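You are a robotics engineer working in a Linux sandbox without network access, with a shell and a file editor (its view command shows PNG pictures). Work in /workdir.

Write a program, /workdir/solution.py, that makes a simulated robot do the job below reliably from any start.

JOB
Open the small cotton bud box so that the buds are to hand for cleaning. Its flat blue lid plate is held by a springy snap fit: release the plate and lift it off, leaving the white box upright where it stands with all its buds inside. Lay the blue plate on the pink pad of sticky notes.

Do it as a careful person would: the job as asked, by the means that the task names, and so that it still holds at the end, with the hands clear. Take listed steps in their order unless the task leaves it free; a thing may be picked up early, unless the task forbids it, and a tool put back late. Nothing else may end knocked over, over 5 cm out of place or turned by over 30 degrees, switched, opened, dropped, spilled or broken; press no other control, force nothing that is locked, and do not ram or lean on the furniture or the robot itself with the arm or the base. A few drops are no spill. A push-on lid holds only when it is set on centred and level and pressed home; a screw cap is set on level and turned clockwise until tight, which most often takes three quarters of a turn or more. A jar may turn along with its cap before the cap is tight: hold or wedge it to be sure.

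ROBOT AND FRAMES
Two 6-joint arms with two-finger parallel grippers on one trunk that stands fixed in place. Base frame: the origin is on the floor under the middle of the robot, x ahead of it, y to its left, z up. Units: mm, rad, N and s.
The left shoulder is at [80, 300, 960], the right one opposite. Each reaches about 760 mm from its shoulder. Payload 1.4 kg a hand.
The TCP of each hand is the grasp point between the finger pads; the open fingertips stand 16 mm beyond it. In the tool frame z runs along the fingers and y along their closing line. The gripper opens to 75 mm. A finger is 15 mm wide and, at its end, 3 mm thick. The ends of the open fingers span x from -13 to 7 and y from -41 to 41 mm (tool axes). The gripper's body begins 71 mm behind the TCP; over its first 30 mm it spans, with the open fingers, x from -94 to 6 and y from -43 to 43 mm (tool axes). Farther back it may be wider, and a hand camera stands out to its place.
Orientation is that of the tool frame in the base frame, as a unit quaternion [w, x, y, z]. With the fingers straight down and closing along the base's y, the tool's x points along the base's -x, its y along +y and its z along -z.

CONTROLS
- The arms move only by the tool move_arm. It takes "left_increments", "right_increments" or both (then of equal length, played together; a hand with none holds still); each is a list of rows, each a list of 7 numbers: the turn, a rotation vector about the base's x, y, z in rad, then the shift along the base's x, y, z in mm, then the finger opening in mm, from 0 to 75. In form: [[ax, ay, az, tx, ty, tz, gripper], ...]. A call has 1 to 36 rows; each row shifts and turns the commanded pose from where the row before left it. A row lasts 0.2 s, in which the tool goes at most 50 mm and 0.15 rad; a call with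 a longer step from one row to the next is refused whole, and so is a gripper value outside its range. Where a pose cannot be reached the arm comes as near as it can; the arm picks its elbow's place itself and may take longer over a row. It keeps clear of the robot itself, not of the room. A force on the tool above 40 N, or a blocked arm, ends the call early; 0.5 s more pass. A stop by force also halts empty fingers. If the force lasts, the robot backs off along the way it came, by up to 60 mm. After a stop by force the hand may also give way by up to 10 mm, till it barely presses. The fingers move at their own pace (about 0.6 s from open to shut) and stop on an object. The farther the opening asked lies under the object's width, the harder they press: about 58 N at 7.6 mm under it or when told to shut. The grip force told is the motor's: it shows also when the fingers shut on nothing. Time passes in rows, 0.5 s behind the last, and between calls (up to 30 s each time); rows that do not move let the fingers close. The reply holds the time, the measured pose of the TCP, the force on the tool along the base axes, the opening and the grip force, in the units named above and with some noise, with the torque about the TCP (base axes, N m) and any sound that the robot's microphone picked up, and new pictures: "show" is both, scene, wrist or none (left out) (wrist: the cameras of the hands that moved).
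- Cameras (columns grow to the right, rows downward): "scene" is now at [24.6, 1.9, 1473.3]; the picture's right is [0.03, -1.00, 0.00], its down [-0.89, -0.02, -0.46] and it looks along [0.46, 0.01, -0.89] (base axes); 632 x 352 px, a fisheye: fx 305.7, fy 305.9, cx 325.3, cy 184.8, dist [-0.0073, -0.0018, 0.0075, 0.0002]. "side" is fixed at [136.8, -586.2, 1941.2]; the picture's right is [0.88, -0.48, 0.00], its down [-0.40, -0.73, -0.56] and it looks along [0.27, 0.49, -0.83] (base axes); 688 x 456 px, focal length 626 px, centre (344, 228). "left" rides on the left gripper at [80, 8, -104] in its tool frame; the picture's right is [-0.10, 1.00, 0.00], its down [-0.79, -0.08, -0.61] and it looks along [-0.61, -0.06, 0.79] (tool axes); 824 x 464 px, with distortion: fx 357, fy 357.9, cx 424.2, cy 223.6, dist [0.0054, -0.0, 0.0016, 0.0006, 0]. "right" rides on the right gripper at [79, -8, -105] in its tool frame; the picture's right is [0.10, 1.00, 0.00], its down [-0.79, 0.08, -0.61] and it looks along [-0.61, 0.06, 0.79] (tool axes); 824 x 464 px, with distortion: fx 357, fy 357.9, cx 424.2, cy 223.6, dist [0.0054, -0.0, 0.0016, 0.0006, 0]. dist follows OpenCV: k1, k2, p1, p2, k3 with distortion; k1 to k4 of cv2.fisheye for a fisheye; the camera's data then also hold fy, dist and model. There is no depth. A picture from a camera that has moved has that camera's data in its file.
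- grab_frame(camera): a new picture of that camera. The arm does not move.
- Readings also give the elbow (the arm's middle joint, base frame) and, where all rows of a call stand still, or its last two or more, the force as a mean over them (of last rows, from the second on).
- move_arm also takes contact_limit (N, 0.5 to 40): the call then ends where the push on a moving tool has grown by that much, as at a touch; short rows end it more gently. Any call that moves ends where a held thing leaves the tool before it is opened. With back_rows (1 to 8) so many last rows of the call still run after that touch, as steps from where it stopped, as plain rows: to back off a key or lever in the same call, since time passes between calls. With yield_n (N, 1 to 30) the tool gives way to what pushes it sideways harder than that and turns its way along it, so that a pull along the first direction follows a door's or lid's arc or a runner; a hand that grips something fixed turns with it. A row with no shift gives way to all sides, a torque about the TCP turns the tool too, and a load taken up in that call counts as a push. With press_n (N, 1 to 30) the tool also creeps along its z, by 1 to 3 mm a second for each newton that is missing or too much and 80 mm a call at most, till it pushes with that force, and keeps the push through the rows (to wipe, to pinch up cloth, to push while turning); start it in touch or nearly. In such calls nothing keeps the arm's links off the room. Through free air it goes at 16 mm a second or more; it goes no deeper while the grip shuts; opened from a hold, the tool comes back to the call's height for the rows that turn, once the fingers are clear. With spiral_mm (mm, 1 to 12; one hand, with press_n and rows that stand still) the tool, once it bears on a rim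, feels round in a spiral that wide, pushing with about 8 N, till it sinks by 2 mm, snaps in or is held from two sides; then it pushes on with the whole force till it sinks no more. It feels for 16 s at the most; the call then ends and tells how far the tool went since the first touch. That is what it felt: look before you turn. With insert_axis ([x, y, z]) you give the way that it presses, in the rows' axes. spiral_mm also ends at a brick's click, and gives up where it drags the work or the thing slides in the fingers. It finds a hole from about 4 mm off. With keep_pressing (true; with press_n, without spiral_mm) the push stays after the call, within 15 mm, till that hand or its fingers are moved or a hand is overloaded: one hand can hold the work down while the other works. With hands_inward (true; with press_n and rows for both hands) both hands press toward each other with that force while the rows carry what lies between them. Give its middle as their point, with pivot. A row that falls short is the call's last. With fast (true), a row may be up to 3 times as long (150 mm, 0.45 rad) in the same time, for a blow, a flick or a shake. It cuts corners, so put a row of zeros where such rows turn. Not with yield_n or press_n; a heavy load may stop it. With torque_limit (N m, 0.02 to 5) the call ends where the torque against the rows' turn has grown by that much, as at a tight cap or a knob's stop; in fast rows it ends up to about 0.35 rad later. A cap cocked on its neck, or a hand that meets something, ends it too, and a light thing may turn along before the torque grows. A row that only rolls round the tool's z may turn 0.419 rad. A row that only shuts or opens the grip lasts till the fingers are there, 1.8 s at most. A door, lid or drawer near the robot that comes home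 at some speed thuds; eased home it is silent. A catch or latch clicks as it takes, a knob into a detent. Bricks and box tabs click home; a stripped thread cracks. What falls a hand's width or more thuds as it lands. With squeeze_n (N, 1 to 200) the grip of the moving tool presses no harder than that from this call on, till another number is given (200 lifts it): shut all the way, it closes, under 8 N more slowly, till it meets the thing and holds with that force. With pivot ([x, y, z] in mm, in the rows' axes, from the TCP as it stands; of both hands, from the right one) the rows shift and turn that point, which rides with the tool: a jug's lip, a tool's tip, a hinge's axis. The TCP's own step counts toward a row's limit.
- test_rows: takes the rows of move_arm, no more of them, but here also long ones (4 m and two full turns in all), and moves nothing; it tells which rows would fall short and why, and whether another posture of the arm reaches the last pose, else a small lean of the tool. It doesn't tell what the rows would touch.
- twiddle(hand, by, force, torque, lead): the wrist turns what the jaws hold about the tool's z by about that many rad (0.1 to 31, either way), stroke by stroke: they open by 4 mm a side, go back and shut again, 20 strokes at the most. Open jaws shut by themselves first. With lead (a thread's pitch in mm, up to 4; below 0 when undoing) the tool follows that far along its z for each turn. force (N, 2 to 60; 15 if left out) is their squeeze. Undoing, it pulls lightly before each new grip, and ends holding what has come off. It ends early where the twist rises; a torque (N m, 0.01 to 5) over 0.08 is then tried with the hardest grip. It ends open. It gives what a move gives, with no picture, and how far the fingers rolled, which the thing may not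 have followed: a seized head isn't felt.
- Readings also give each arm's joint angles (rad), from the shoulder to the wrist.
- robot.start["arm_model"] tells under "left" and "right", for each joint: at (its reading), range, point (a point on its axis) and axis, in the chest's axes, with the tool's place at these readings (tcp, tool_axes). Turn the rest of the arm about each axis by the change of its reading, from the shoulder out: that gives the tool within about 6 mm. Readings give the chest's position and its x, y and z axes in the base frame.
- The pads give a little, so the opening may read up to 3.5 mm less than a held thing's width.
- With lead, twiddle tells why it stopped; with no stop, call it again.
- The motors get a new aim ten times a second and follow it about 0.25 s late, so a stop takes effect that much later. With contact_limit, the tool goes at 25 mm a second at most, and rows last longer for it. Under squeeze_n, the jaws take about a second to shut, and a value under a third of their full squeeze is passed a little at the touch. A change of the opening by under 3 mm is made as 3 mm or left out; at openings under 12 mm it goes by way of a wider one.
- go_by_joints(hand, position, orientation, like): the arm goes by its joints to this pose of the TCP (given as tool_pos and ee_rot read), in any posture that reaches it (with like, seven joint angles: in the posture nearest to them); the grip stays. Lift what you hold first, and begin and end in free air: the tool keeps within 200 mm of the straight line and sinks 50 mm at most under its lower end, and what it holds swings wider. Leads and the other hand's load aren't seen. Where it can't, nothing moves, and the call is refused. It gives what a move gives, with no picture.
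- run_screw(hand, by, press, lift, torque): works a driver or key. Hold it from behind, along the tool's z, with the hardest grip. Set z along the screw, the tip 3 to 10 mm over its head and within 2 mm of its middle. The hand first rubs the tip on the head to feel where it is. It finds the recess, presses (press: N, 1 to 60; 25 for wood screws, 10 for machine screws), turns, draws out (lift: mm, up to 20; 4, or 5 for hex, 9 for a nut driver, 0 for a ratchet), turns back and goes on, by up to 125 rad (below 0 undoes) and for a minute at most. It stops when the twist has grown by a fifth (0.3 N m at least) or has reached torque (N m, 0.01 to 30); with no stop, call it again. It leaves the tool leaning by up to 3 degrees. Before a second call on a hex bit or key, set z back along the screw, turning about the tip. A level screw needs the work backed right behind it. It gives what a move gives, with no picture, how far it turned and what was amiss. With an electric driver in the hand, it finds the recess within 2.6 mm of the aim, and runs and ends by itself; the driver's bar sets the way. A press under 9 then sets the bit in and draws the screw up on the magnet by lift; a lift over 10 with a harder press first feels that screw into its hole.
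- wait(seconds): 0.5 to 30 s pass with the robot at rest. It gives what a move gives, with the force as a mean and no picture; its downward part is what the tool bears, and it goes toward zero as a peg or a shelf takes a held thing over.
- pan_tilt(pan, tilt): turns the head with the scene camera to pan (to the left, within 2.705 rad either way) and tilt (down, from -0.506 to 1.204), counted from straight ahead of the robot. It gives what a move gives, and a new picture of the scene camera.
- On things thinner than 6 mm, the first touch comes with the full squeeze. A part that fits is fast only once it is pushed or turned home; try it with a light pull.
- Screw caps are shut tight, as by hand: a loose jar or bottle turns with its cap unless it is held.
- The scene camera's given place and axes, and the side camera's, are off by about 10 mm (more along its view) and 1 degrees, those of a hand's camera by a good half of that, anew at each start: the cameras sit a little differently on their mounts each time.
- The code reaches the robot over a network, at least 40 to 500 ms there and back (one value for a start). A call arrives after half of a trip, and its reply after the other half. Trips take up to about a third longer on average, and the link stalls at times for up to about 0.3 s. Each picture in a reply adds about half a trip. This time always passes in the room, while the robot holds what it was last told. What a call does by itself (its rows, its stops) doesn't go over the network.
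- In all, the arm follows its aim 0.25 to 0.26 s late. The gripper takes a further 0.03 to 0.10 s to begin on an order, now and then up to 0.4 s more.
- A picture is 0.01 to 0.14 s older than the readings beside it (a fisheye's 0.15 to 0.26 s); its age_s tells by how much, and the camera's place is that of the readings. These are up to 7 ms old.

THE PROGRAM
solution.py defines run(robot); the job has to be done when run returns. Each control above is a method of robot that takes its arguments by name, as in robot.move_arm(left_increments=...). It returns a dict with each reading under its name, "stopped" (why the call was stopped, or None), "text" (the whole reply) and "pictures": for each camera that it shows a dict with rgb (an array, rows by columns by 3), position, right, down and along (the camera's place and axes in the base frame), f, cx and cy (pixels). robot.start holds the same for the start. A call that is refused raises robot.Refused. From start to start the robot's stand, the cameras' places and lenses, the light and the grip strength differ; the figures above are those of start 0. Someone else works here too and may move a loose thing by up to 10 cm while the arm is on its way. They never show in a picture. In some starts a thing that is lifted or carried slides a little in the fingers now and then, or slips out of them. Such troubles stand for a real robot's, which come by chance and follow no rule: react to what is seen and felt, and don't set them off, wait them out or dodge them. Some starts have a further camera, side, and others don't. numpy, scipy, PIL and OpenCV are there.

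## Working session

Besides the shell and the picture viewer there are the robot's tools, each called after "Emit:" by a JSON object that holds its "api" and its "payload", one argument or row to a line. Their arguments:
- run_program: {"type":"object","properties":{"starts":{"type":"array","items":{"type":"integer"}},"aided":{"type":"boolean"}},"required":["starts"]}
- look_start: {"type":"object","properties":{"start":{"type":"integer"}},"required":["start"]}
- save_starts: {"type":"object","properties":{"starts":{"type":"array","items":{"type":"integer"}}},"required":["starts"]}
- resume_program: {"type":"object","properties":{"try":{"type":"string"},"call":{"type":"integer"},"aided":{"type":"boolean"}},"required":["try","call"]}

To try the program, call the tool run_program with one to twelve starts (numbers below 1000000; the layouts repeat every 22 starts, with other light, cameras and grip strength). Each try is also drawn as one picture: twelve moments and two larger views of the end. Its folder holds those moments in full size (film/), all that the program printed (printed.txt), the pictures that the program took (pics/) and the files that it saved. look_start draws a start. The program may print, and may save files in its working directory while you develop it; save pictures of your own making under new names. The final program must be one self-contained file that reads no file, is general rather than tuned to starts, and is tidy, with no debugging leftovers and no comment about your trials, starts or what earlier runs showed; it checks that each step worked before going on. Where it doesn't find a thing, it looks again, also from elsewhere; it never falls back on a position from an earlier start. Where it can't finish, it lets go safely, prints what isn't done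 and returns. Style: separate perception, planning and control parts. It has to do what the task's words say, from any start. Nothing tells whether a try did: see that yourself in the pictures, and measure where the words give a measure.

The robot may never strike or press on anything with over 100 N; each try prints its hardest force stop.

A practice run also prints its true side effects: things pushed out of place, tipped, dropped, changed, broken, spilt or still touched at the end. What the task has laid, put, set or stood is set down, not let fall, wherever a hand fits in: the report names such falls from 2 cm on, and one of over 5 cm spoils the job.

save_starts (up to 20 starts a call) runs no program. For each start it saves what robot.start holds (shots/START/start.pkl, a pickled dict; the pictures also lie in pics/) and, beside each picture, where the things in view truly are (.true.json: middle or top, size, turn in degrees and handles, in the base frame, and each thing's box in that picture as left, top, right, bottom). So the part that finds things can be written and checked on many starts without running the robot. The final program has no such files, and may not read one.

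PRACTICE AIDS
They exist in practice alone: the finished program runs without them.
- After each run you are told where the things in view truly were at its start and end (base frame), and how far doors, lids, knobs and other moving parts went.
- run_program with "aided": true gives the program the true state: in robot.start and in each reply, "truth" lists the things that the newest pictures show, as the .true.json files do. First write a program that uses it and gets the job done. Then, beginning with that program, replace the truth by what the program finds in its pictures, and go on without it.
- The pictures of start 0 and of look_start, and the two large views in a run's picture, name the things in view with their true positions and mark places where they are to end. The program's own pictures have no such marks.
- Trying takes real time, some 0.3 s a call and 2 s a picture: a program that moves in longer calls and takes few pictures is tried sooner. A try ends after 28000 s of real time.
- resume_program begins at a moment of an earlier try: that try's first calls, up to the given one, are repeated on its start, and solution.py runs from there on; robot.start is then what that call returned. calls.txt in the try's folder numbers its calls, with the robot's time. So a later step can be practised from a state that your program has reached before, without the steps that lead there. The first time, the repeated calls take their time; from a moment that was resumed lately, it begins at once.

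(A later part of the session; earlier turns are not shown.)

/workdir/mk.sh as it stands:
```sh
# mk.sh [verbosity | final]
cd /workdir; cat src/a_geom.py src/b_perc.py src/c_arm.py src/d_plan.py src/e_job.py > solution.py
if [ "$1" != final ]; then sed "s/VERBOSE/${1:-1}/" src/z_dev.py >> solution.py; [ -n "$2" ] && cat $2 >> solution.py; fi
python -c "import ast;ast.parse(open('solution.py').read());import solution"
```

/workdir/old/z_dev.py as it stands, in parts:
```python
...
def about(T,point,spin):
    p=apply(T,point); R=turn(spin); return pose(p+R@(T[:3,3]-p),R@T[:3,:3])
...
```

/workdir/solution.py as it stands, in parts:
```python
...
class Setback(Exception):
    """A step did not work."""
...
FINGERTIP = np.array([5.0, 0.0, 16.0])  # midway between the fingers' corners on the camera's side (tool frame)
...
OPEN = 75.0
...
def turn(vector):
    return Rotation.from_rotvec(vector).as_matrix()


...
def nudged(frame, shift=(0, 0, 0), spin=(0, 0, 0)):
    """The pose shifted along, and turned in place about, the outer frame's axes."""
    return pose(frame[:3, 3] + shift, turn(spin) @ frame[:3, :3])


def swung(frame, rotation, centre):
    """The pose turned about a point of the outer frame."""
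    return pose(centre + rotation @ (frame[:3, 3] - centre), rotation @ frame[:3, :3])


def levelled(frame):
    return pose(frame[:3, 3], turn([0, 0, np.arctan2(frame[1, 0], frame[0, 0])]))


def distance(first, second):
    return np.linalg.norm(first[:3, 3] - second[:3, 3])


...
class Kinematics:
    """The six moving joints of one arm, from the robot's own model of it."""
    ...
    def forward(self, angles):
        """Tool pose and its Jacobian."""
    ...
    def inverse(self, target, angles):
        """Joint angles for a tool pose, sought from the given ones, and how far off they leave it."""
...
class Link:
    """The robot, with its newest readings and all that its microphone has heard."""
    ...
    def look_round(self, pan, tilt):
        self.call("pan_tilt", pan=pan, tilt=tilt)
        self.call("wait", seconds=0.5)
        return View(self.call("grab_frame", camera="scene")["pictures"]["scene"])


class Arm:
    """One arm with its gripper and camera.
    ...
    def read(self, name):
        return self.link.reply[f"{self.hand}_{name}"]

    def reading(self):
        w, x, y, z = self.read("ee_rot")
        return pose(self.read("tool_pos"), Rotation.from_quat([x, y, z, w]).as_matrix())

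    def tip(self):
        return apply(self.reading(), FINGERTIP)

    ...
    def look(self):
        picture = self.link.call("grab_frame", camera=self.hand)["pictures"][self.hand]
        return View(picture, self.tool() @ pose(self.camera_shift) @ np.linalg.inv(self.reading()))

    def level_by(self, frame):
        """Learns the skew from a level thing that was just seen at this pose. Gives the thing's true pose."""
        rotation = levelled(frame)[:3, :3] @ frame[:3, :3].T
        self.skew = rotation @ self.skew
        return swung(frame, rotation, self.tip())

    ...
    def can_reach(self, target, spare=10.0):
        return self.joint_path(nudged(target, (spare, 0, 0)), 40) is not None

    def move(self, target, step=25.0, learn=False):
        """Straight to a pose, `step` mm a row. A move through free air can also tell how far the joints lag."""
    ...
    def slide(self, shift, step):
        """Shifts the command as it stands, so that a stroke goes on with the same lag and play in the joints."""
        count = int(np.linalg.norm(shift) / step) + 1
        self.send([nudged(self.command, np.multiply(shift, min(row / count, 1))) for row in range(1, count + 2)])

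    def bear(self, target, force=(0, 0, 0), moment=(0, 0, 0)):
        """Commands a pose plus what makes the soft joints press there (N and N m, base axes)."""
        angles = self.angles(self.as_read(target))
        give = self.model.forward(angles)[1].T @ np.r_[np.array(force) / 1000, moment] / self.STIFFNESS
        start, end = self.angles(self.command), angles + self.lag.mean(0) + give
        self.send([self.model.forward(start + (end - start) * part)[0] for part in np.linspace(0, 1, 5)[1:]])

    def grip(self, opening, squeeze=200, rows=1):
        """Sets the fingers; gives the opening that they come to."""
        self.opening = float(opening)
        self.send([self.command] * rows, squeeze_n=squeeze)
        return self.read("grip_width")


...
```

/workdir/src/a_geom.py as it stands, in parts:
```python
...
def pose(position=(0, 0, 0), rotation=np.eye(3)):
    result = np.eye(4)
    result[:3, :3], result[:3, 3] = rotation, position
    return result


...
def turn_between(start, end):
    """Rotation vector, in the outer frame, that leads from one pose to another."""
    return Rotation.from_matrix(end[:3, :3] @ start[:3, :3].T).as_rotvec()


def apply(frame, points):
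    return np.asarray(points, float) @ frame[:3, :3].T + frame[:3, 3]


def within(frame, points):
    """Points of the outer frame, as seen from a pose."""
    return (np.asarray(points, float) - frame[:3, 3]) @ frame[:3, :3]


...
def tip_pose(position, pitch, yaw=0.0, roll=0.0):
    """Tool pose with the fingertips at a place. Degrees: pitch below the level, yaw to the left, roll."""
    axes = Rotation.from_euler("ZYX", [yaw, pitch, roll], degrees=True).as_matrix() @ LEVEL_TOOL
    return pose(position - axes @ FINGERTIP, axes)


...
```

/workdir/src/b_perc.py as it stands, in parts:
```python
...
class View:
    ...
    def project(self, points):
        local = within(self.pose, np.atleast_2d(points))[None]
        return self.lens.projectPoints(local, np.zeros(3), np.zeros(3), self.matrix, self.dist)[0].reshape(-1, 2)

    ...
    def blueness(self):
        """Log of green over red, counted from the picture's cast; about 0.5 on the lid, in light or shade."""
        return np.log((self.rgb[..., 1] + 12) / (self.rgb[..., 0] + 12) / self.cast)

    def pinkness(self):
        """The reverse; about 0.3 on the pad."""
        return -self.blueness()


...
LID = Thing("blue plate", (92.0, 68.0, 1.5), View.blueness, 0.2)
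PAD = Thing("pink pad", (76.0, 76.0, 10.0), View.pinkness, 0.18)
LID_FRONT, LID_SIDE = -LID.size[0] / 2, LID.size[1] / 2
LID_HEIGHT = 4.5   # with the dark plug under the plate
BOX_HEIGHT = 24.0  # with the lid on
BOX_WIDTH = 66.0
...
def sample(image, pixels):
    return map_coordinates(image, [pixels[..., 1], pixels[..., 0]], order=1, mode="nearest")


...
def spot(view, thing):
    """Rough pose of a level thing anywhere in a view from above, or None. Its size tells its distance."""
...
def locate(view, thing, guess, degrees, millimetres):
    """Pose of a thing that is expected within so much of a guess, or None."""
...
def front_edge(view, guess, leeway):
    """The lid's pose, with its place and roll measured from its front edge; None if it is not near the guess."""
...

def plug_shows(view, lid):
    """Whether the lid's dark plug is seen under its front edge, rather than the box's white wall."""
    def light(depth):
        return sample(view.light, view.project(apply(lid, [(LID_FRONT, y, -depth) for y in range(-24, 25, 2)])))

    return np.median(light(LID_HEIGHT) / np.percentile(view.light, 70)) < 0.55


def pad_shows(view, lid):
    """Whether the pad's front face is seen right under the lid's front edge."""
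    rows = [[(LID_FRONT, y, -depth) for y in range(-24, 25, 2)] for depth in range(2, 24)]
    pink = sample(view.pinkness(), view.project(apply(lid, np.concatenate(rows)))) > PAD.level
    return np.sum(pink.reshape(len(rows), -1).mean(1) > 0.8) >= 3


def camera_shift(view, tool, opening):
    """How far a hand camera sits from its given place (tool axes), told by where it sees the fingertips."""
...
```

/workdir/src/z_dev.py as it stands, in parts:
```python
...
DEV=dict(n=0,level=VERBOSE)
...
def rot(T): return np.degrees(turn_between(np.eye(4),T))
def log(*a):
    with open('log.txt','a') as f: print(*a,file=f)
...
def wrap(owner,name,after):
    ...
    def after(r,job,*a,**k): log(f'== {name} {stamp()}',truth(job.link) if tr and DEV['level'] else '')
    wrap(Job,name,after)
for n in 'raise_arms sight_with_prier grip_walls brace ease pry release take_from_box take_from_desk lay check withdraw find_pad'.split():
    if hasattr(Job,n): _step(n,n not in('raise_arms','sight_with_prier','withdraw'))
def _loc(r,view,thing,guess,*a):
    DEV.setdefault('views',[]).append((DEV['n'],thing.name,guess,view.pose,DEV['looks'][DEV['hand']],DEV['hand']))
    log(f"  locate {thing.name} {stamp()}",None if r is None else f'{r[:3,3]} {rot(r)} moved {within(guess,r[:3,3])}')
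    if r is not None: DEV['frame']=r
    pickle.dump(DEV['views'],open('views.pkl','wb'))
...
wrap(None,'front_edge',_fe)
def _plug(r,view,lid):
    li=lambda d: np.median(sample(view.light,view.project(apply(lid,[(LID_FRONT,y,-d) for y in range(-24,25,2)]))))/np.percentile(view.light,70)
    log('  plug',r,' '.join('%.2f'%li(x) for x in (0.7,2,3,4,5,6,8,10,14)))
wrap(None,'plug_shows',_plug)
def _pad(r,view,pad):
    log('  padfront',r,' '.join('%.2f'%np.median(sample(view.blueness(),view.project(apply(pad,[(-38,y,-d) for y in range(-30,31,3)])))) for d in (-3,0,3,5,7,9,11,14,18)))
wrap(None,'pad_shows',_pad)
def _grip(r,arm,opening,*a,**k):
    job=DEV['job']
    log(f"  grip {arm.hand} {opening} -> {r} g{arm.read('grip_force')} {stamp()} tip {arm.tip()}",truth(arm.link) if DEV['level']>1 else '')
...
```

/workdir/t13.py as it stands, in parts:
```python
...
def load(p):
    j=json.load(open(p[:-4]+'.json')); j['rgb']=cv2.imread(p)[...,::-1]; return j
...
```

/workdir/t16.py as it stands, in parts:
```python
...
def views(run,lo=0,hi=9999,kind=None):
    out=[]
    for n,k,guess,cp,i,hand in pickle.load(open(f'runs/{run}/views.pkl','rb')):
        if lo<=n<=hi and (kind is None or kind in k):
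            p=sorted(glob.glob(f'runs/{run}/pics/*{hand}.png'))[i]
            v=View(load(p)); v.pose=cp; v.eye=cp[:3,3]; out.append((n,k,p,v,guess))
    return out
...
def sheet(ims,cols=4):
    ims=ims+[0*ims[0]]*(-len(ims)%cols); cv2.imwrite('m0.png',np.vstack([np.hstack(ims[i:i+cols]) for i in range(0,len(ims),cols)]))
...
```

View /workdir/m0.png

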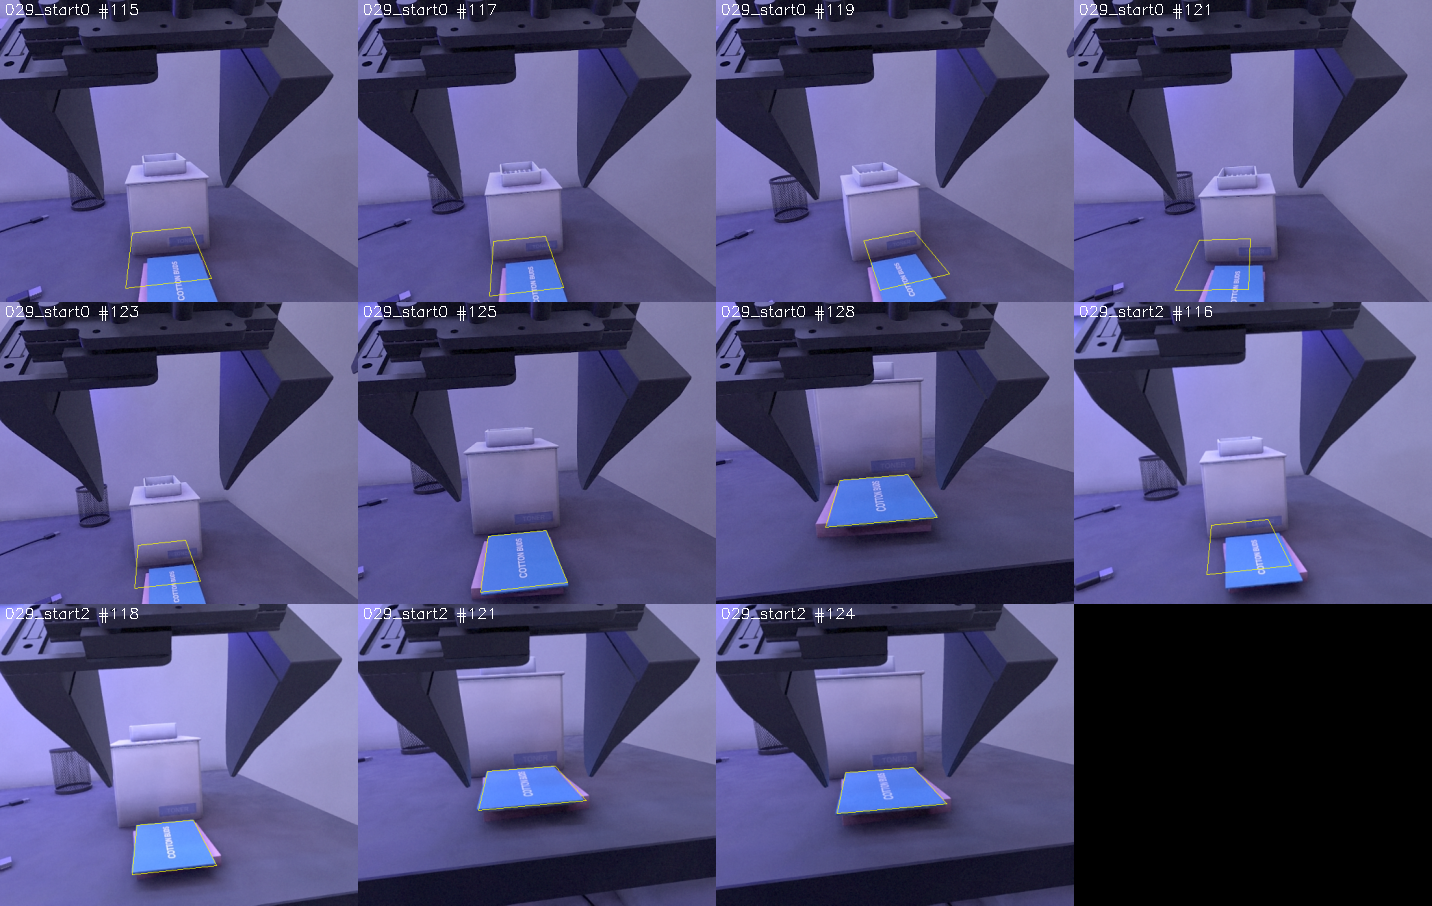

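```bash
cd /workdir; cat > t20.py <<'EOF'
from t16 import *
cam=pose((80,8,-104),Rotation.from_matrix(np.array([[-0.10,1,0],[-0.79,-0.08,-0.61],[-0.61,-0.06,0.79]]).T).as_matrix())
ims=[]
def prof(v,f): return ' '.join('%.2f'%(np.median(sample(v.light,v.project(apply(f,[(LID_FRONT,y,-d) for y in range(-24,25,2)]))))/np.percentile(v.light,70)) for d in (0.7,2,2.5,3,3.5,4,5,6,8,12))
def zoom(v,f):
    c=np.int32(v.project(apply(f,[(LID_FRONT,0,0)]))[0]); im=np.uint8(255*(v.rgb[...,::-1]/255)**0.7)[c[1]-45:c[1]+30,c[0]-115:c[0]+115][::-1,::-1]
    return cv2.resize(im,None,fx=3,fy=3,interpolation=cv2.INTER_NEAREST)
for run,lo,hi in(('029_start2',131,137),('029_start0',135,137)):
  for n,k,p,v,g in views(run,lo,hi):
    tool=v.pose@np.linalg.inv(cam)@pose((7,0,3)); guess=tool@np.linalg.inv(tip_pose((-28,0,-3),50))
    f=locate(v,LID,guess,(4,4,4),8)
    if f is None: print(run,n,None); continue
    print(run,n,within(guess,f[:3,3]),np.degrees(turn_between(guess,f)),prof(v,f))
    if n in(131,135): ims.append(zoom(v,f))
for run in('029_start0','029_start1','029_start2'):
  for n,k,p,v,g in views(run,27,27):
    f=locate(v,LID,g,(4,4,4),8); print(run,'closed',within(f,v.eye),prof(v,f)); ims.append(zoom(v,f))
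sheet(ims,2)
EOF
python t20.py
```

```text
029_start2 131 [11.8 -7.1  6.3] [ 0.9  0.6 -1.8] 0.70 0.48 0.49 0.56 0.76 0.86 0.86 0.84 0.79 0.58
029_start2 133 [12.  -7.   6.3] [ 0.8  0.6 -1.6] 0.69 0.45 0.47 0.55 0.80 0.93 0.93 0.91 0.84 0.75
029_start2 135 [11.7 -7.   6.2] [ 0.6  0.7 -1.4] 0.65 0.46 0.48 0.63 0.93 1.02 1.02 1.02 0.99 0.91
029_start2 137 [12.  -6.9  6.2] [ 0.6  0.3 -1.2] 0.57 0.47 0.52 0.74 1.02 1.08 1.07 1.06 1.04 0.97
029_start0 135 [ 3.8 -0.3 -3.5] [ 0.5  1.4 -0.1] 0.69 0.50 0.54 0.56 0.59 0.58 0.53 0.47 0.38 0.32
029_start0 137 [ 3.8 -0.3 -3.5] [ 0.7  1.4 -0.1] 0.70 0.50 0.53 0.55 0.58 0.60 0.56 0.53 0.46 0.25
029_start0 closed [-257.3    4.1   59.9] 0.70 0.69 0.78 0.84 0.87 0.91 0.94 0.97 0.99 0.95
029_start1 closed [-260.4   17.6   55.1] 0.84 0.61 0.64 0.72 0.81 0.86 0.93 0.96 0.98 0.94
029_start2 closed [-256.3   12.5   48.9] 0.70 0.66 0.72 0.80 0.85 0.89 0.93 0.95 0.96 0.93
```

View /workdir/m0.png

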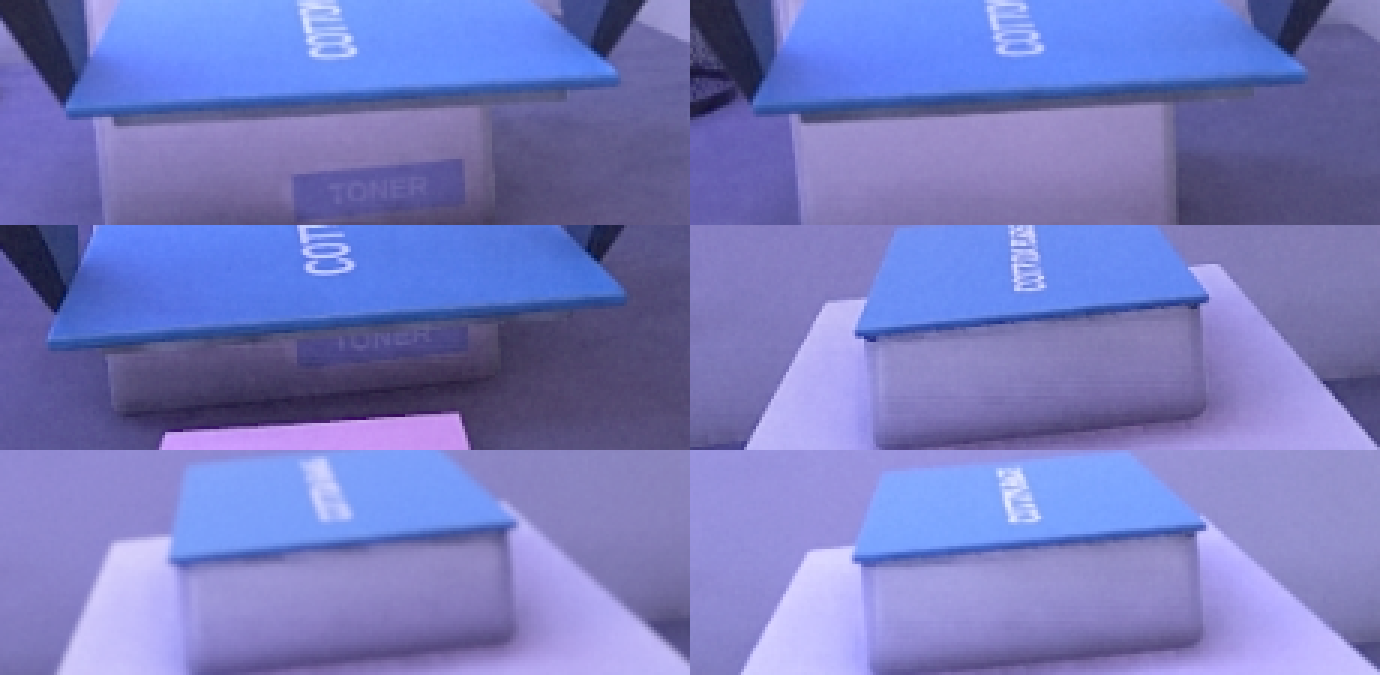

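```bash
cd /workdir; python - <<'EOF'
s=open('src/b_perc.py').read()
a=s.index('def plug_shows'); b=s.index('def pad_shows')
s=s[:a]+s[b:]
s=s.replace('''"""Whether the pad's front face is seen right under the lid's front edge."""''','''"""Whether the pad is seen right under the lid's front edge: it is there, and nothing hangs in between."""''')
s=s.replace("for depth in range(2, 24)]","for depth in range(2, 20)]")
s=s.replace("with the dark plug","with the plug")
open('src/b_perc.py','w').write(s)
s=open('src/z_dev.py').read()
a=s.index('def _plug'); b=s.index('def _pad')
s=s[:a]+s[b:]
a=s.index('def _pad'); b=s.index('def _grip')
s=s[:a]+'''def _pad(r,view,lid):
    log('  padfront',r,' '.join('%.2f'%np.median(sample(view.pinkness(),view.project(apply(lid,[(-46,y,-d) for y in range(-24,25,3)])))) for d in range(2,22,2)))
wrap(None,'pad_shows',_pad)
'''+s[b:]
s=s.replace("take_from_box take_from_desk","take take_loose")
s=s.replace('''f'{r[:3,3]} {rot(r)} moved {within(guess,r[:3,3])}')''','''f"{r[:3,3]} {rot(r)} moved {within(guess,r[:3,3])} tip {within(r,DEV['job'].arms[DEV['hand']].tip())}")''')
open('src/z_dev.py','w').write(s)
EOF
cat > src/d_plan.py <<'EOF'
# ---------------------------------------------------------------- planning
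# Places are those of the fingertips. Unless told otherwise, they are in the frame of the thing worked on.
# `side` is 1 for the left hand and -1 for the right one. Angles are in degrees.

ATTEMPTS = 2
HEAD_POSES = [(0.0, 0.85), (0.4, 0.85), (-0.4, 0.85), (0.0, 0.6), (0.0, 1.1)]  # pan and tilt, rad
LEAST_BOX_LEVEL = 65.0  # above the pad; the hand camera hangs under the level fingers

WALL_PITCH = 9.0
WALL_GRIP_X = LID_FRONT + 3.5  # the tapered fingers reach the walls and still pass under the plate's corners

PRY_X, PRY_Z = -2.0, -13.0
PRY_ANGLES = [(2, 54, 78), (2, 50, 76), (2, 46, 74), (2, 42, 70)]  # pitch, yaw and roll
PRY_FAR_VIEWS = [(-115, 10, 90), (-140, -10, 80), (-125, 50, 110)]
PRY_NEAR_VIEWS = [(-55, 20, 60), (-70, 10, 70), (-80, 30, 60)]
PRELOAD = 2.5  # N

PLATE_PITCH = 46.0
LANDING_PITCHES = (40.0, 54.0)  # keep the hand camera above the desk and the wrist within its range
PLATE_STROKE = [(LID_FRONT - 9, 0, 40), (LID_FRONT + 8, 0, 11), (LID_FRONT + 17, 0, -6.5)]


def choose_holder(lid):
    """The left hand holds, unless the box stands on the robot's right."""
    return "left" if lid[1, 3] > -40 else "right"


def rest_poses(side):
    """Base frame: the way up from the start, and poses aside of the work that show the fingertips against the wall."""
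    way_up = tip_pose((421, 300 * side, 963), 70)
    return way_up, [tip_pose((574, 227 * side, 1071), pitch, yaw * side) for pitch, yaw in ((15, -10), (8, 5), (20, -20))]


def viewpoints(frame, places):
    """Poses from which the hand camera sees a thing, each turned towards it. A place is (back, aside, up, pitch)."""
    return [levelled(frame) @ tip_pose((-back, aside, up), pitch, -np.degrees(np.arctan2(aside, back + 130)))
            for back, aside, up, pitch in places]


def far_views(frame):
    return viewpoints(frame, [(180, 0, 80, 42), (180, 0, 60, 35), (170, 50, 70, 38), (170, -50, 70, 38), (220, 0, 40, 28)])


def near_views(frame):
    return viewpoints(frame, [(115, 0, 55, 33), (125, 0, 55, 28), (125, 25, 55, 28), (125, -25, 55, 28)])


def steep_views(frame):
    return viewpoints(frame, [(80, 0, 80, 50), (110, 0, 115, 52), (80, 35, 85, 50), (80, -35, 85, 50), (90, 0, 70, 44)])


def rolled_views(prier, lid, places):
    """Like viewpoints, for the rolled hand of the prier. A place is (along the box, out from its middle, up)."""
    side = prier.side
    return [levelled(lid) @ tip_pose((x, out * side, z), 12, -52 * side, -75 * side) for x, out, z in places]


def wall_stroke(x):
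    """Start, check and end of the way to the grip on the walls, which ends on the box's support."""
    return [(LID_FRONT - 30, 0, 10 - BOX_HEIGHT), (LID_FRONT - 5, 0, 2.5 - BOX_HEIGHT), (x, 0, -0.5 - BOX_HEIGHT)]


def pry_poses(prier, lid):
    """Gives the prier's pose for a place (along the box, out from its middle, up): the fingers lie one above
    the other and point as squarely at the long wall as the arm's reach allows."""
    def poser(pitch, yaw, roll):
        return lambda x, out, z: tip_pose((x, out * prier.side, z), pitch, -yaw * prier.side, -roll * prier.side)

    for angles in PRY_ANGLES:
        if prier.can_reach(lid @ poser(*angles)(PRY_X, LID_SIDE - 4, PRY_Z)):
            return poser(*angles)
    raise Setback("the box's long wall is out of reach")


def choose_grip(arms, lid):
    """The arm, and the plate's pose from the end to be taken, for a plate that lies about."""
    ways = [(arm, end) for arm in arms for end in (lid, lid @ pose(rotation=turn([0, 0, np.pi])))]

    def awkwardness(way):
        arm, end = way
        return abs(arm.side * (np.arctan2(end[1, 0], end[0, 0]) - end[1, 3] / 400) + 0.7)

    for arm, end in sorted(ways, key=awkwardness):
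        if awkwardness((arm, end)) < 1.5 and arm.can_reach(end @ tip_pose(PLATE_STROKE[-1], PLATE_PITCH)):
            return arm, end
    raise Setback("the plate lies out of reach")


def landing_pose(place, held):
    """Tool pose that lays a held plate on the middle of a place, as flat as the hand's pitch allows."""
    lid = place @ pose((0, 0, LID_HEIGHT))
    tool = lid @ np.linalg.inv(held)
    pitch = np.degrees(np.arcsin(-tool[2, 2]))
    return swung(tool, turn(np.radians(np.clip(pitch, *LANDING_PITCHES) - pitch) * lid[:3, 1]), apply(tool, FINGERTIP))
EOF
cat > src/e_job.py <<'EOF'
# --------------------------------------------------------------------- job

class Job:
    NARROWEST = 58.0  # the opening asked for in each grip

    def __init__(self, robot):
        self.link = Link(robot)
        self.arms = [Arm(self.link, hand) for hand in ("left", "right")]
        self.holder, self.prier = self.arms
        self.ready = False
        self.pad = None   # its pose as last seen
        self.held = None  # the plate's pose in the holder's tool frame, while it is carried

    def latched(self):
        """The snap fit pops as it lets go, and snaps as it takes again."""
        heard = [sound for sound in self.link.sounds if sound in ("pop", "snap")]
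        return heard[-1:] != ["pop"]

    def plate_in_fingers(self):
        return LID.size[1] - 4 < self.holder.read("grip_width") < LID.size[1] + 3

    def carrying(self):
        return self.held is not None and self.plate_in_fingers()

    def give_holding_to(self, hand):
        self.holder, self.prier = sorted(self.arms, key=lambda arm: arm.hand != hand)
        self.holder.grip(OPEN)

    # Looking

    def survey(self, thing):
        """A thing's rough pose, from the first turn of the head that shows it."""
        for pan, tilt in HEAD_POSES:
            found = spot(self.link.look_round(pan, tilt), thing)
            if found is not None:
                return found
        raise Setback(f"the head's camera does not find the {thing.name}")

    def inspect(self, arm, thing, guess, views, degrees, millimetres, level=True):
        """A thing's pose as this hand sees it, from the first of the views that shows it."""
        for target in views:
            if arm.can_reach(target, 0):
                arm.move(target, learn=True)
                found = locate(arm.look(), thing, guess, degrees, millimetres)
                if found is not None:
                    return arm.level_by(found) if level else found
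        raise Setback(f"the {arm.hand} hand's camera does not find the {thing.name}")

    def measure_from_below(self, lid, leeway):
        found = front_edge(self.holder.look(), lid, leeway)
        if found is None:
            raise Setback("the plate's front edge is not where it was")
        return found

    def measure_from_above(self, lid, leeway):
        found = locate(self.holder.look(), LID, lid, 3, leeway / 2)
        if found is None or distance(found, lid) > leeway:
            raise Setback("the plate is not where it was")
        return found

    def measure_held(self):
        """Sees how the plate sits in the fingers now. Gives the view and the plate's pose."""
        view, tool = self.holder.look(), self.holder.tool()
        lid = locate(view, LID, tool @ self.held, 4, 8)
        if not self.plate_in_fingers():
            raise Setback("the plate slipped out of the fingers")
        if lid is not None:
            self.held = np.linalg.inv(tool) @ lid
        return view, tool @ self.held

    def find_pad(self):
        """Looks for the pad where it was last seen, and failing that all round."""
        holder = self.holder
        try:
            pad = self.inspect(holder, PAD, self.pad, steep_views(self.pad), (5, 5, 10), 45)
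        except Setback:
            if not self.carrying():
                raise
            self.withdraw(holder)
            pad = self.survey(PAD)
            pad = self.inspect(holder, PAD, pad, steep_views(pad), (5, 5, 10), 45)
        self.pad = self.inspect(holder, PAD, pad, steep_views(pad), (2, 2, 3), 10)

    # Getting ready, getting near and getting clear

    def raise_arms(self):
        for arm in self.arms:
            way_up, rests = rest_poses(arm.side)
            arm.move(way_up, learn=True)
            for rest in rests:
                arm.move(rest, learn=True)
                shift = camera_shift(arm.look(), arm.tool(), arm.read("grip_width"))
                if shift is not None:
                    arm.camera_shift = shift
                    break
        self.ready = True

    def approach(self, lid, pitch, stroke, measure):
        """Brings the holder's open fingers round the lid's near end. Gives the lid's pose as last seen.

        The first part of the stroke is repeated, with a better aim each time, until the camera shows it to be
        true; only then does it go on to its end. Coming always the same way, the joints' play does no harm.
        """
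        holder, aim, (start, check, end) = self.holder, np.zeros(3), np.array(stroke, float)
        for count, tolerance in enumerate(np.linspace(1.0, 2.5, 8)):
            holder.move(lid @ tip_pose(start + aim, pitch), 10)
            holder.move(lid @ tip_pose(check + aim, pitch), 4)
            aim = aim + (check - within(lid, holder.tip())) / min(count + 1, 3)
            seen = measure(lid, 12)
            turned = np.linalg.norm(turn_between(lid, seen)) > np.radians(2.5)
            lid, off = seen, within(seen, holder.tip()) - check
            if abs(off[1]) < tolerance and np.linalg.norm(off) < tolerance + 2.5 and not turned:
                holder.slide(lid[:3, :3] @ (end - check - off * (1, 0, 1)), 2.5)
                return lid
        raise Setback("the fingers cannot be centred on the plate")

    def withdraw(self, arm):
        """Back along the fingers, up, and aside."""
        rest = rest_poses(arm.side)[1][0]
        if distance(arm.reading(), rest) < 40:
            return
        if arm.tip()[2] < 990:
            arm.move(nudged(arm.tool(), -40 * arm.tool()[:3, 2] + (0, 0, 8)), 8)
            arm.move(nudged(arm.tool(), (-20, 0, max(990 - arm.tip()[2], 0) / 2)), 15)
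        arm.move(rest)

    def get_clear(self):
        """Takes the hands off everything but a plate that is safely held."""
        self.withdraw(self.prier)
        if not self.carrying():
            self.held = None
            self.holder.grip(OPEN)
            self.withdraw(self.holder)

    # Releasing the plate

    def sight_with_prier(self, lid):
        """The lid as the prier sees it, and the prier's poses for it. Leaves the prier waiting beside the box."""
        prier = self.prier
        prier.grip(0)
        lid = self.inspect(prier, LID, lid, rolled_views(prier, lid, PRY_FAR_VIEWS), (6, 6, 10), 45)
        if lid[2, 3] - self.pad[2, 3] < LEAST_BOX_LEVEL:
            raise Setback("the box stands too low for the hand camera to pass")
        poser = pry_poses(prier, lid)
        lid = self.inspect(prier, LID, lid, [lid @ poser(*place) for place in PRY_NEAR_VIEWS], (2, 2, 3), 12)
        poser = pry_poses(prier, lid)
        prier.move(lid @ poser(PRY_X, 105, 25), learn=True)
        return lid, poser

    def grip_walls(self, lid):
        """Grips the box at its near end by the walls alone. Gives the lid's pose before and after."""
        holder = self.holder
        holder.move(lid @ tip_pose((LID_FRONT - 26, 0, 2), WALL_PITCH), 12, learn=True)
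        before = lid = self.measure_from_below(lid, 20)
        x = WALL_GRIP_X
        for _ in range(5):
            lid = self.measure_from_below(self.approach(lid, WALL_PITCH, wall_stroke(x), self.measure_from_below), 8)
            x = within(lid, holder.tip())[0]
            width = holder.grip(self.NARROWEST, 12, rows=4)
            if BOX_WIDTH - 1.4 < width < BOX_WIDTH + 0.3 and holder.grip(self.NARROWEST - 3, rows=3) > BOX_WIDTH - 2.2:
                return before, nudged(lid, lid[:3, 1] * within(lid, holder.tip())[1])
            x += -2.0 if width > BOX_WIDTH else 1.5
            holder.grip(OPEN)
        raise Setback("the fingers get no hold on the box's walls")

    def brace(self, lid, held, at_wall, preload):
        """The holder leans the box on its support, most of all on the pried side; the hands press against each other."""
        inward, ahead = -self.prier.side * lid[:3, 1], -self.prier.side * lid[:3, 0]
        self.prier.bear(at_wall, preload / 2 * inward)
        self.holder.bear(nudged(held, spin=np.radians(1) * ahead), (0, 0, -4) - preload * inward, 0.16 * ahead)
        self.prier.bear(at_wall, preload * inward)

    def ease(self, lid):
        inward = -self.prier.side * lid[:3, 1]
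        self.prier.bear(self.prier.tool(), PRELOAD / 2 * inward)
        self.holder.bear(self.holder.tool())
        self.prier.bear(self.prier.tool())

    def pry(self, lid, poser):
        """Opens the prier's fingers under the brim until the plate pops and stands propped up."""
        prier, held = self.prier, self.holder.tool()
        prier.move(lid @ poser(PRY_X, 70, 8), 15, learn=True)
        for preload in (PRELOAD, PRELOAD + 1, PRELOAD + 2):
            prier.move(lid @ poser(PRY_X, LID_SIDE + 10, PRY_Z), 5)
            at_wall = lid @ poser(PRY_X, LID_SIDE - 1, PRY_Z)
            prier.move(at_wall, 3)
            self.brace(lid, held, at_wall, preload)
            for opening in (5, 9, 13, 17, 21):
                prier.grip(opening)
            if not self.latched():
                prier.grip(24)
                self.ease(lid)
                return
            self.ease(lid)
            prier.move(lid @ poser(PRY_X, LID_SIDE + 18, PRY_Z + 8), 4)
            prier.grip(0)
        raise Setback("the snap fit does not let go")

    def release(self, lid):
        """Frees the plate and lets go of the box. Gives the pose of the plate, which rests on the prier."""
        self.give_holding_to(choose_holder(lid))
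        holder = self.holder
        prier_lid, poser = self.sight_with_prier(lid)
        lid = self.inspect(holder, LID, prier_lid, far_views(prier_lid), 6, 25)
        lid = self.inspect(holder, LID, lid, near_views(lid), (2, 2, 3), 10)
        if distance(lid, prier_lid) > 40:
            raise Setback("the box has been moved")
        before, lid = self.grip_walls(lid)
        self.pry(prier_lid @ pose(within(before, lid[:3, 3]) * (1, 1, 0)), poser)
        holder.grip(OPEN)
        holder.move(nudged(holder.tool(), lid[:3, :3] @ (-20, 0, 4)), 4)
        if self.latched():
            raise Setback("the plate has snapped in again")
        lid = self.measure_from_below(lid, 20)
        holder.move(levelled(lid) @ tip_pose((LID_FRONT - 24, 0, 10), (WALL_PITCH + PLATE_PITCH) / 2), 10)
        return lid

    # Moving the plate

    def find_loose(self):
        """The pose of a plate that lies loose somewhere, from the end by which it is best taken."""
        arm, lid = choose_grip(self.arms, self.survey(LID))
        self.give_holding_to(arm.hand)
        lid = self.inspect(arm, LID, lid, steep_views(lid), 10, 45, level=False)
        return self.inspect(arm, LID, lid, steep_views(lid), 5, 10, level=False)

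    def take(self, lid):
        """Takes the loose plate by its edges, lifts it and draws it back."""
        holder = self.holder
        holder.move(lid @ tip_pose(PLATE_STROKE[0], PLATE_PITCH), 12, learn=True)
        lid = self.approach(self.measure_from_above(lid, 25), PLATE_PITCH, PLATE_STROKE, self.measure_from_above)
        holder.grip(self.NARROWEST, 14, rows=4)
        if self.latched():
            raise Setback("the plate has snapped in again")
        if not self.plate_in_fingers():
            raise Setback("the fingers missed the plate")
        self.held = np.linalg.inv(holder.tool()) @ lid
        holder.move(nudged(holder.tool(), (0, 0, 25)), 4)
        self.measure_held()
        self.withdraw(self.prier)
        if lid[2, 3] - self.pad[2, 3] > LEAST_BOX_LEVEL:
            holder.move(levelled(lid) @ tip_pose((-175, 0, 20), PLATE_PITCH), 15)

    def lay(self, place, on_pad=True):
        """Lowers the plate onto a place until it bears, and lets go."""
        holder, aim = self.holder, np.zeros(3)
        for height, step in ((45, 15), (26, 5)):
            holder.move(nudged(landing_pose(place, self.held), aim + (0, 0, height)), step)
            view, lid = self.measure_held()
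            aim = aim + (place[:3, 3] - lid[:3, 3]) * (1, 1, 0) / 2
        if on_pad and not pad_shows(view, lid):
            raise Setback("the pad is not under the plate")
        holder.move(nudged(landing_pose(place, self.held), aim + (0, 0, 9)), 4)
        holder.slide((0, 0, apply(landing_pose(place, self.held), FINGERTIP)[2] - holder.tip()[2] - 2), 2.5)
        self.held = None
        holder.grip(OPEN, rows=2)
        holder.move(nudged(holder.tool(), place[:3, :3] @ (-18, 0, 26)), 5)

    def check(self):
        """Makes sure that the plate lies flat on the middle of the pad."""
        on_pad = self.pad @ pose((0, 0, LID_HEIGHT))
        lid = self.inspect(self.holder, LID, on_pad, steep_views(self.pad), (3, 3, 6), 15, level=False)
        if distance(lid, on_pad) > 18 or lid[2, 2] < np.cos(np.radians(6)) or not pad_shows(self.holder.look(), lid):
            raise Setback("the plate does not lie on the pad")

    def attempt(self):
        """Does what is left of the job."""
        if not self.ready:
            self.raise_arms()
        self.get_clear()
        if self.latched():
            lid, self.pad = self.survey(LID), self.survey(PAD)
            self.take(self.release(lid))
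        elif not self.carrying():
            self.take(self.find_loose())
        self.find_pad()
        self.lay(self.pad)
        self.check()
        self.get_clear()

    def give_up(self):
        """Sets a carried plate down on the desk, where the pad was, and gets clear."""
        if self.carrying():
            self.lay(self.pad @ pose((0, 0, -PAD.size[2])), on_pad=False)
        self.get_clear()


def run(robot):
    job = Job(robot)
    for _ in range(ATTEMPTS):
        try:
            job.attempt()
        except Setback as setback:
            print(f"Setback: {setback}.")
        else:
            print("Done: the box is open and its plate lies on the pad.")
            return
    print("Not done: the box is still shut." if job.latched() else "Not done: the plate is off, but not on the pad.")
    try:
        job.give_up()
    except Setback as setback:
        print(f"The hands are not clear: {setback}.")
EOF
sh mk.sh 2
cat > t21.py <<'EOF'
import pickle,solution as S,numpy as np
from solution import *
st=pickle.load(open('shots/0/start.pkl','rb'))
for hand in('left','right'):
  K=Kinematics(st,hand); q0=np.array(st[hand+'_joint angles'])[K.used]; side=1 if hand=='left' else -1
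  def reach(T):
    q=q0; s=K.forward(q)[0]
    for W in (rest_poses(side)[0],rest_poses(side)[1][0],T):
        s=K.forward(q)[0]
        for p in np.linspace(0,1,8)[1:]: q,e=K.inverse(nudged(s,p*(W[:3,3]-s[:3,3]),p*turn_between(s,W)),q)
    return e<1
  for x,y in((680,70),(730,20),(680,20),(760,20)):
    print(hand,x,y,'box',[(r,[p for p in range(38,70,4) if reach(pose((x+10,y,937),turn([np.radians(r*side),0,0]))@tip_pose((-29,0,-6),p))][-1:]) for r in (0,-14)],
      'pad',[p for p in range(38,74,4) if reach(pose((x-140,y,814))@tip_pose((-29,0,-6),p))][-1:],'views',[int(reach(T)) for T in steep_views(pose((x-150,y,810)))],[int(reach(T)) for T in steep_views(pose((x,y,934)))])
EOF
python t21.py
```

```text
left 680 70 box [(0, [42]), (-14, [46])] pad [70] views [1, 1, 1, 1, 1] [0, 0, 1, 0, 1]
left 730 20 box [(0, []), (-14, [])] pad [66] views [1, 1, 1, 1, 1] [0, 0, 0, 0, 0]
left 680 20 box [(0, [38]), (-14, [42])] pad [70] views [1, 1, 1, 1, 1] [0, 0, 0, 0, 0]
left 760 20 box [(0, []), (-14, [])] pad [58] views [1, 1, 1, 1, 1] [0, 0, 0, 0, 0]
right 680 70 box [(0, []), (-14, [])] pad [62] views [1, 1, 1, 1, 1] [0, 0, 0, 0, 0]
right 730 20 box [(0, []), (-14, [])] pad [58] views [1, 1, 1, 1, 1] [0, 0, 0, 0, 0]
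right 680 20 box [(0, []), (-14, [38])] pad [70] views [1, 1, 1, 1, 1] [0, 0, 0, 0, 0]
right 760 20 box [(0, []), (-14, [])] pad [54] views [1, 1, 1, 1, 1] [0, 0, 0, 0, 0]
```

```bash
cd /workdir; cat > t22.py <<'EOF'
from t16 import *
ims=[]
D=(1,2,2.5,3,3.5,4,5,6,8,12)
def prof(v,f,m): return ' '.join('%5.2f'%np.median(sample(m,v.project(apply(f,[(LID_FRONT,y,-d) for y in range(-24,25,2)])))) for d in D)
def zoom(v,f):
    c=np.int32(v.project(apply(f,[(LID_FRONT,0,0)]))[0]); im=np.uint8(255*(v.rgb[...,::-1]/255)**0.7)[c[1]-75:c[1]+25,c[0]-115:c[0]+115][::-1,::-1]
    return cv2.resize(im,None,fx=2,fy=2,interpolation=cv2.INTER_NEAREST)
for tag,L in(('free',[(0,79),(1,80),(2,78),(4,124),(5,142)]),('shut',[(3,52),(3,107),(5,55),(1,37)])):
 for s,n in L:
  for n,k,p,v,g in views(f'029_start{s}',n,n):
    f=front_edge(v,g,20); print(tag,s,'eye z %3.0f'%within(f,v.eye)[2],prof(v,f,v.blueness()),'|',prof(v,f,v.light/np.percentile(v.light,70))); ims.append(zoom(v,f))
sheet(ims,3)
EOF
python t22.py
```

```text
free 0 eye z -36  0.46  0.22  0.15  0.12  0.09  0.07  0.06  0.08  0.08  0.08 |  0.34  0.37  0.41  0.38  0.33  0.33  0.36  0.47  0.54  0.60
free 1 eye z -47  0.38  0.22  0.17  0.14  0.10  0.07  0.07  0.07  0.08  0.07 |  0.36  0.35  0.36  0.35  0.34  0.34  0.36  0.42  0.49  0.50
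free 2 eye z -46  0.38  0.22  0.16  0.13  0.08  0.04  0.03  0.05  0.08  0.07 |  0.36  0.32  0.33  0.34  0.40  0.45  0.50  0.54  0.56  0.55
free 4 eye z -49  0.39  0.24  0.19  0.17  0.14  0.10  0.05  0.06  0.14  0.17 |  0.34  0.34  0.34  0.33  0.31  0.31  0.35  0.41  0.47  0.45
free 5 eye z -40  0.48  0.28  0.20  0.17  0.11  0.06  0.03  0.04  0.06  0.04 |  0.37  0.36  0.37  0.37  0.42  0.47  0.54  0.55  0.58  0.58
shut 3 eye z -29  0.39  0.07  0.02 -0.01 -0.01 -0.02 -0.01 -0.01 -0.02 -0.00 |  0.37  0.54  0.66  0.68  0.69  0.69  0.70  0.69  0.69  0.62
shut 3 eye z -30  0.42  0.07  0.01 -0.00 -0.01 -0.01 -0.02 -0.01 -0.01  0.00 |  0.37  0.56  0.70  0.71  0.72  0.72  0.72  0.70  0.71  0.62
shut 5 eye z -27  0.45  0.09  0.03 -0.00 -0.01 -0.01 -0.01 -0.01  0.00 -0.01 |  0.38  0.53  0.66  0.66  0.69  0.71  0.70  0.72  0.70  0.65
shut 1 eye z -82  0.29  0.13  0.07  0.05  0.05  0.04  0.04  0.03  0.00 -0.09 |  0.36  0.46  0.69  0.92  1.06  1.14  1.15  1.09  0.93  0.43
```

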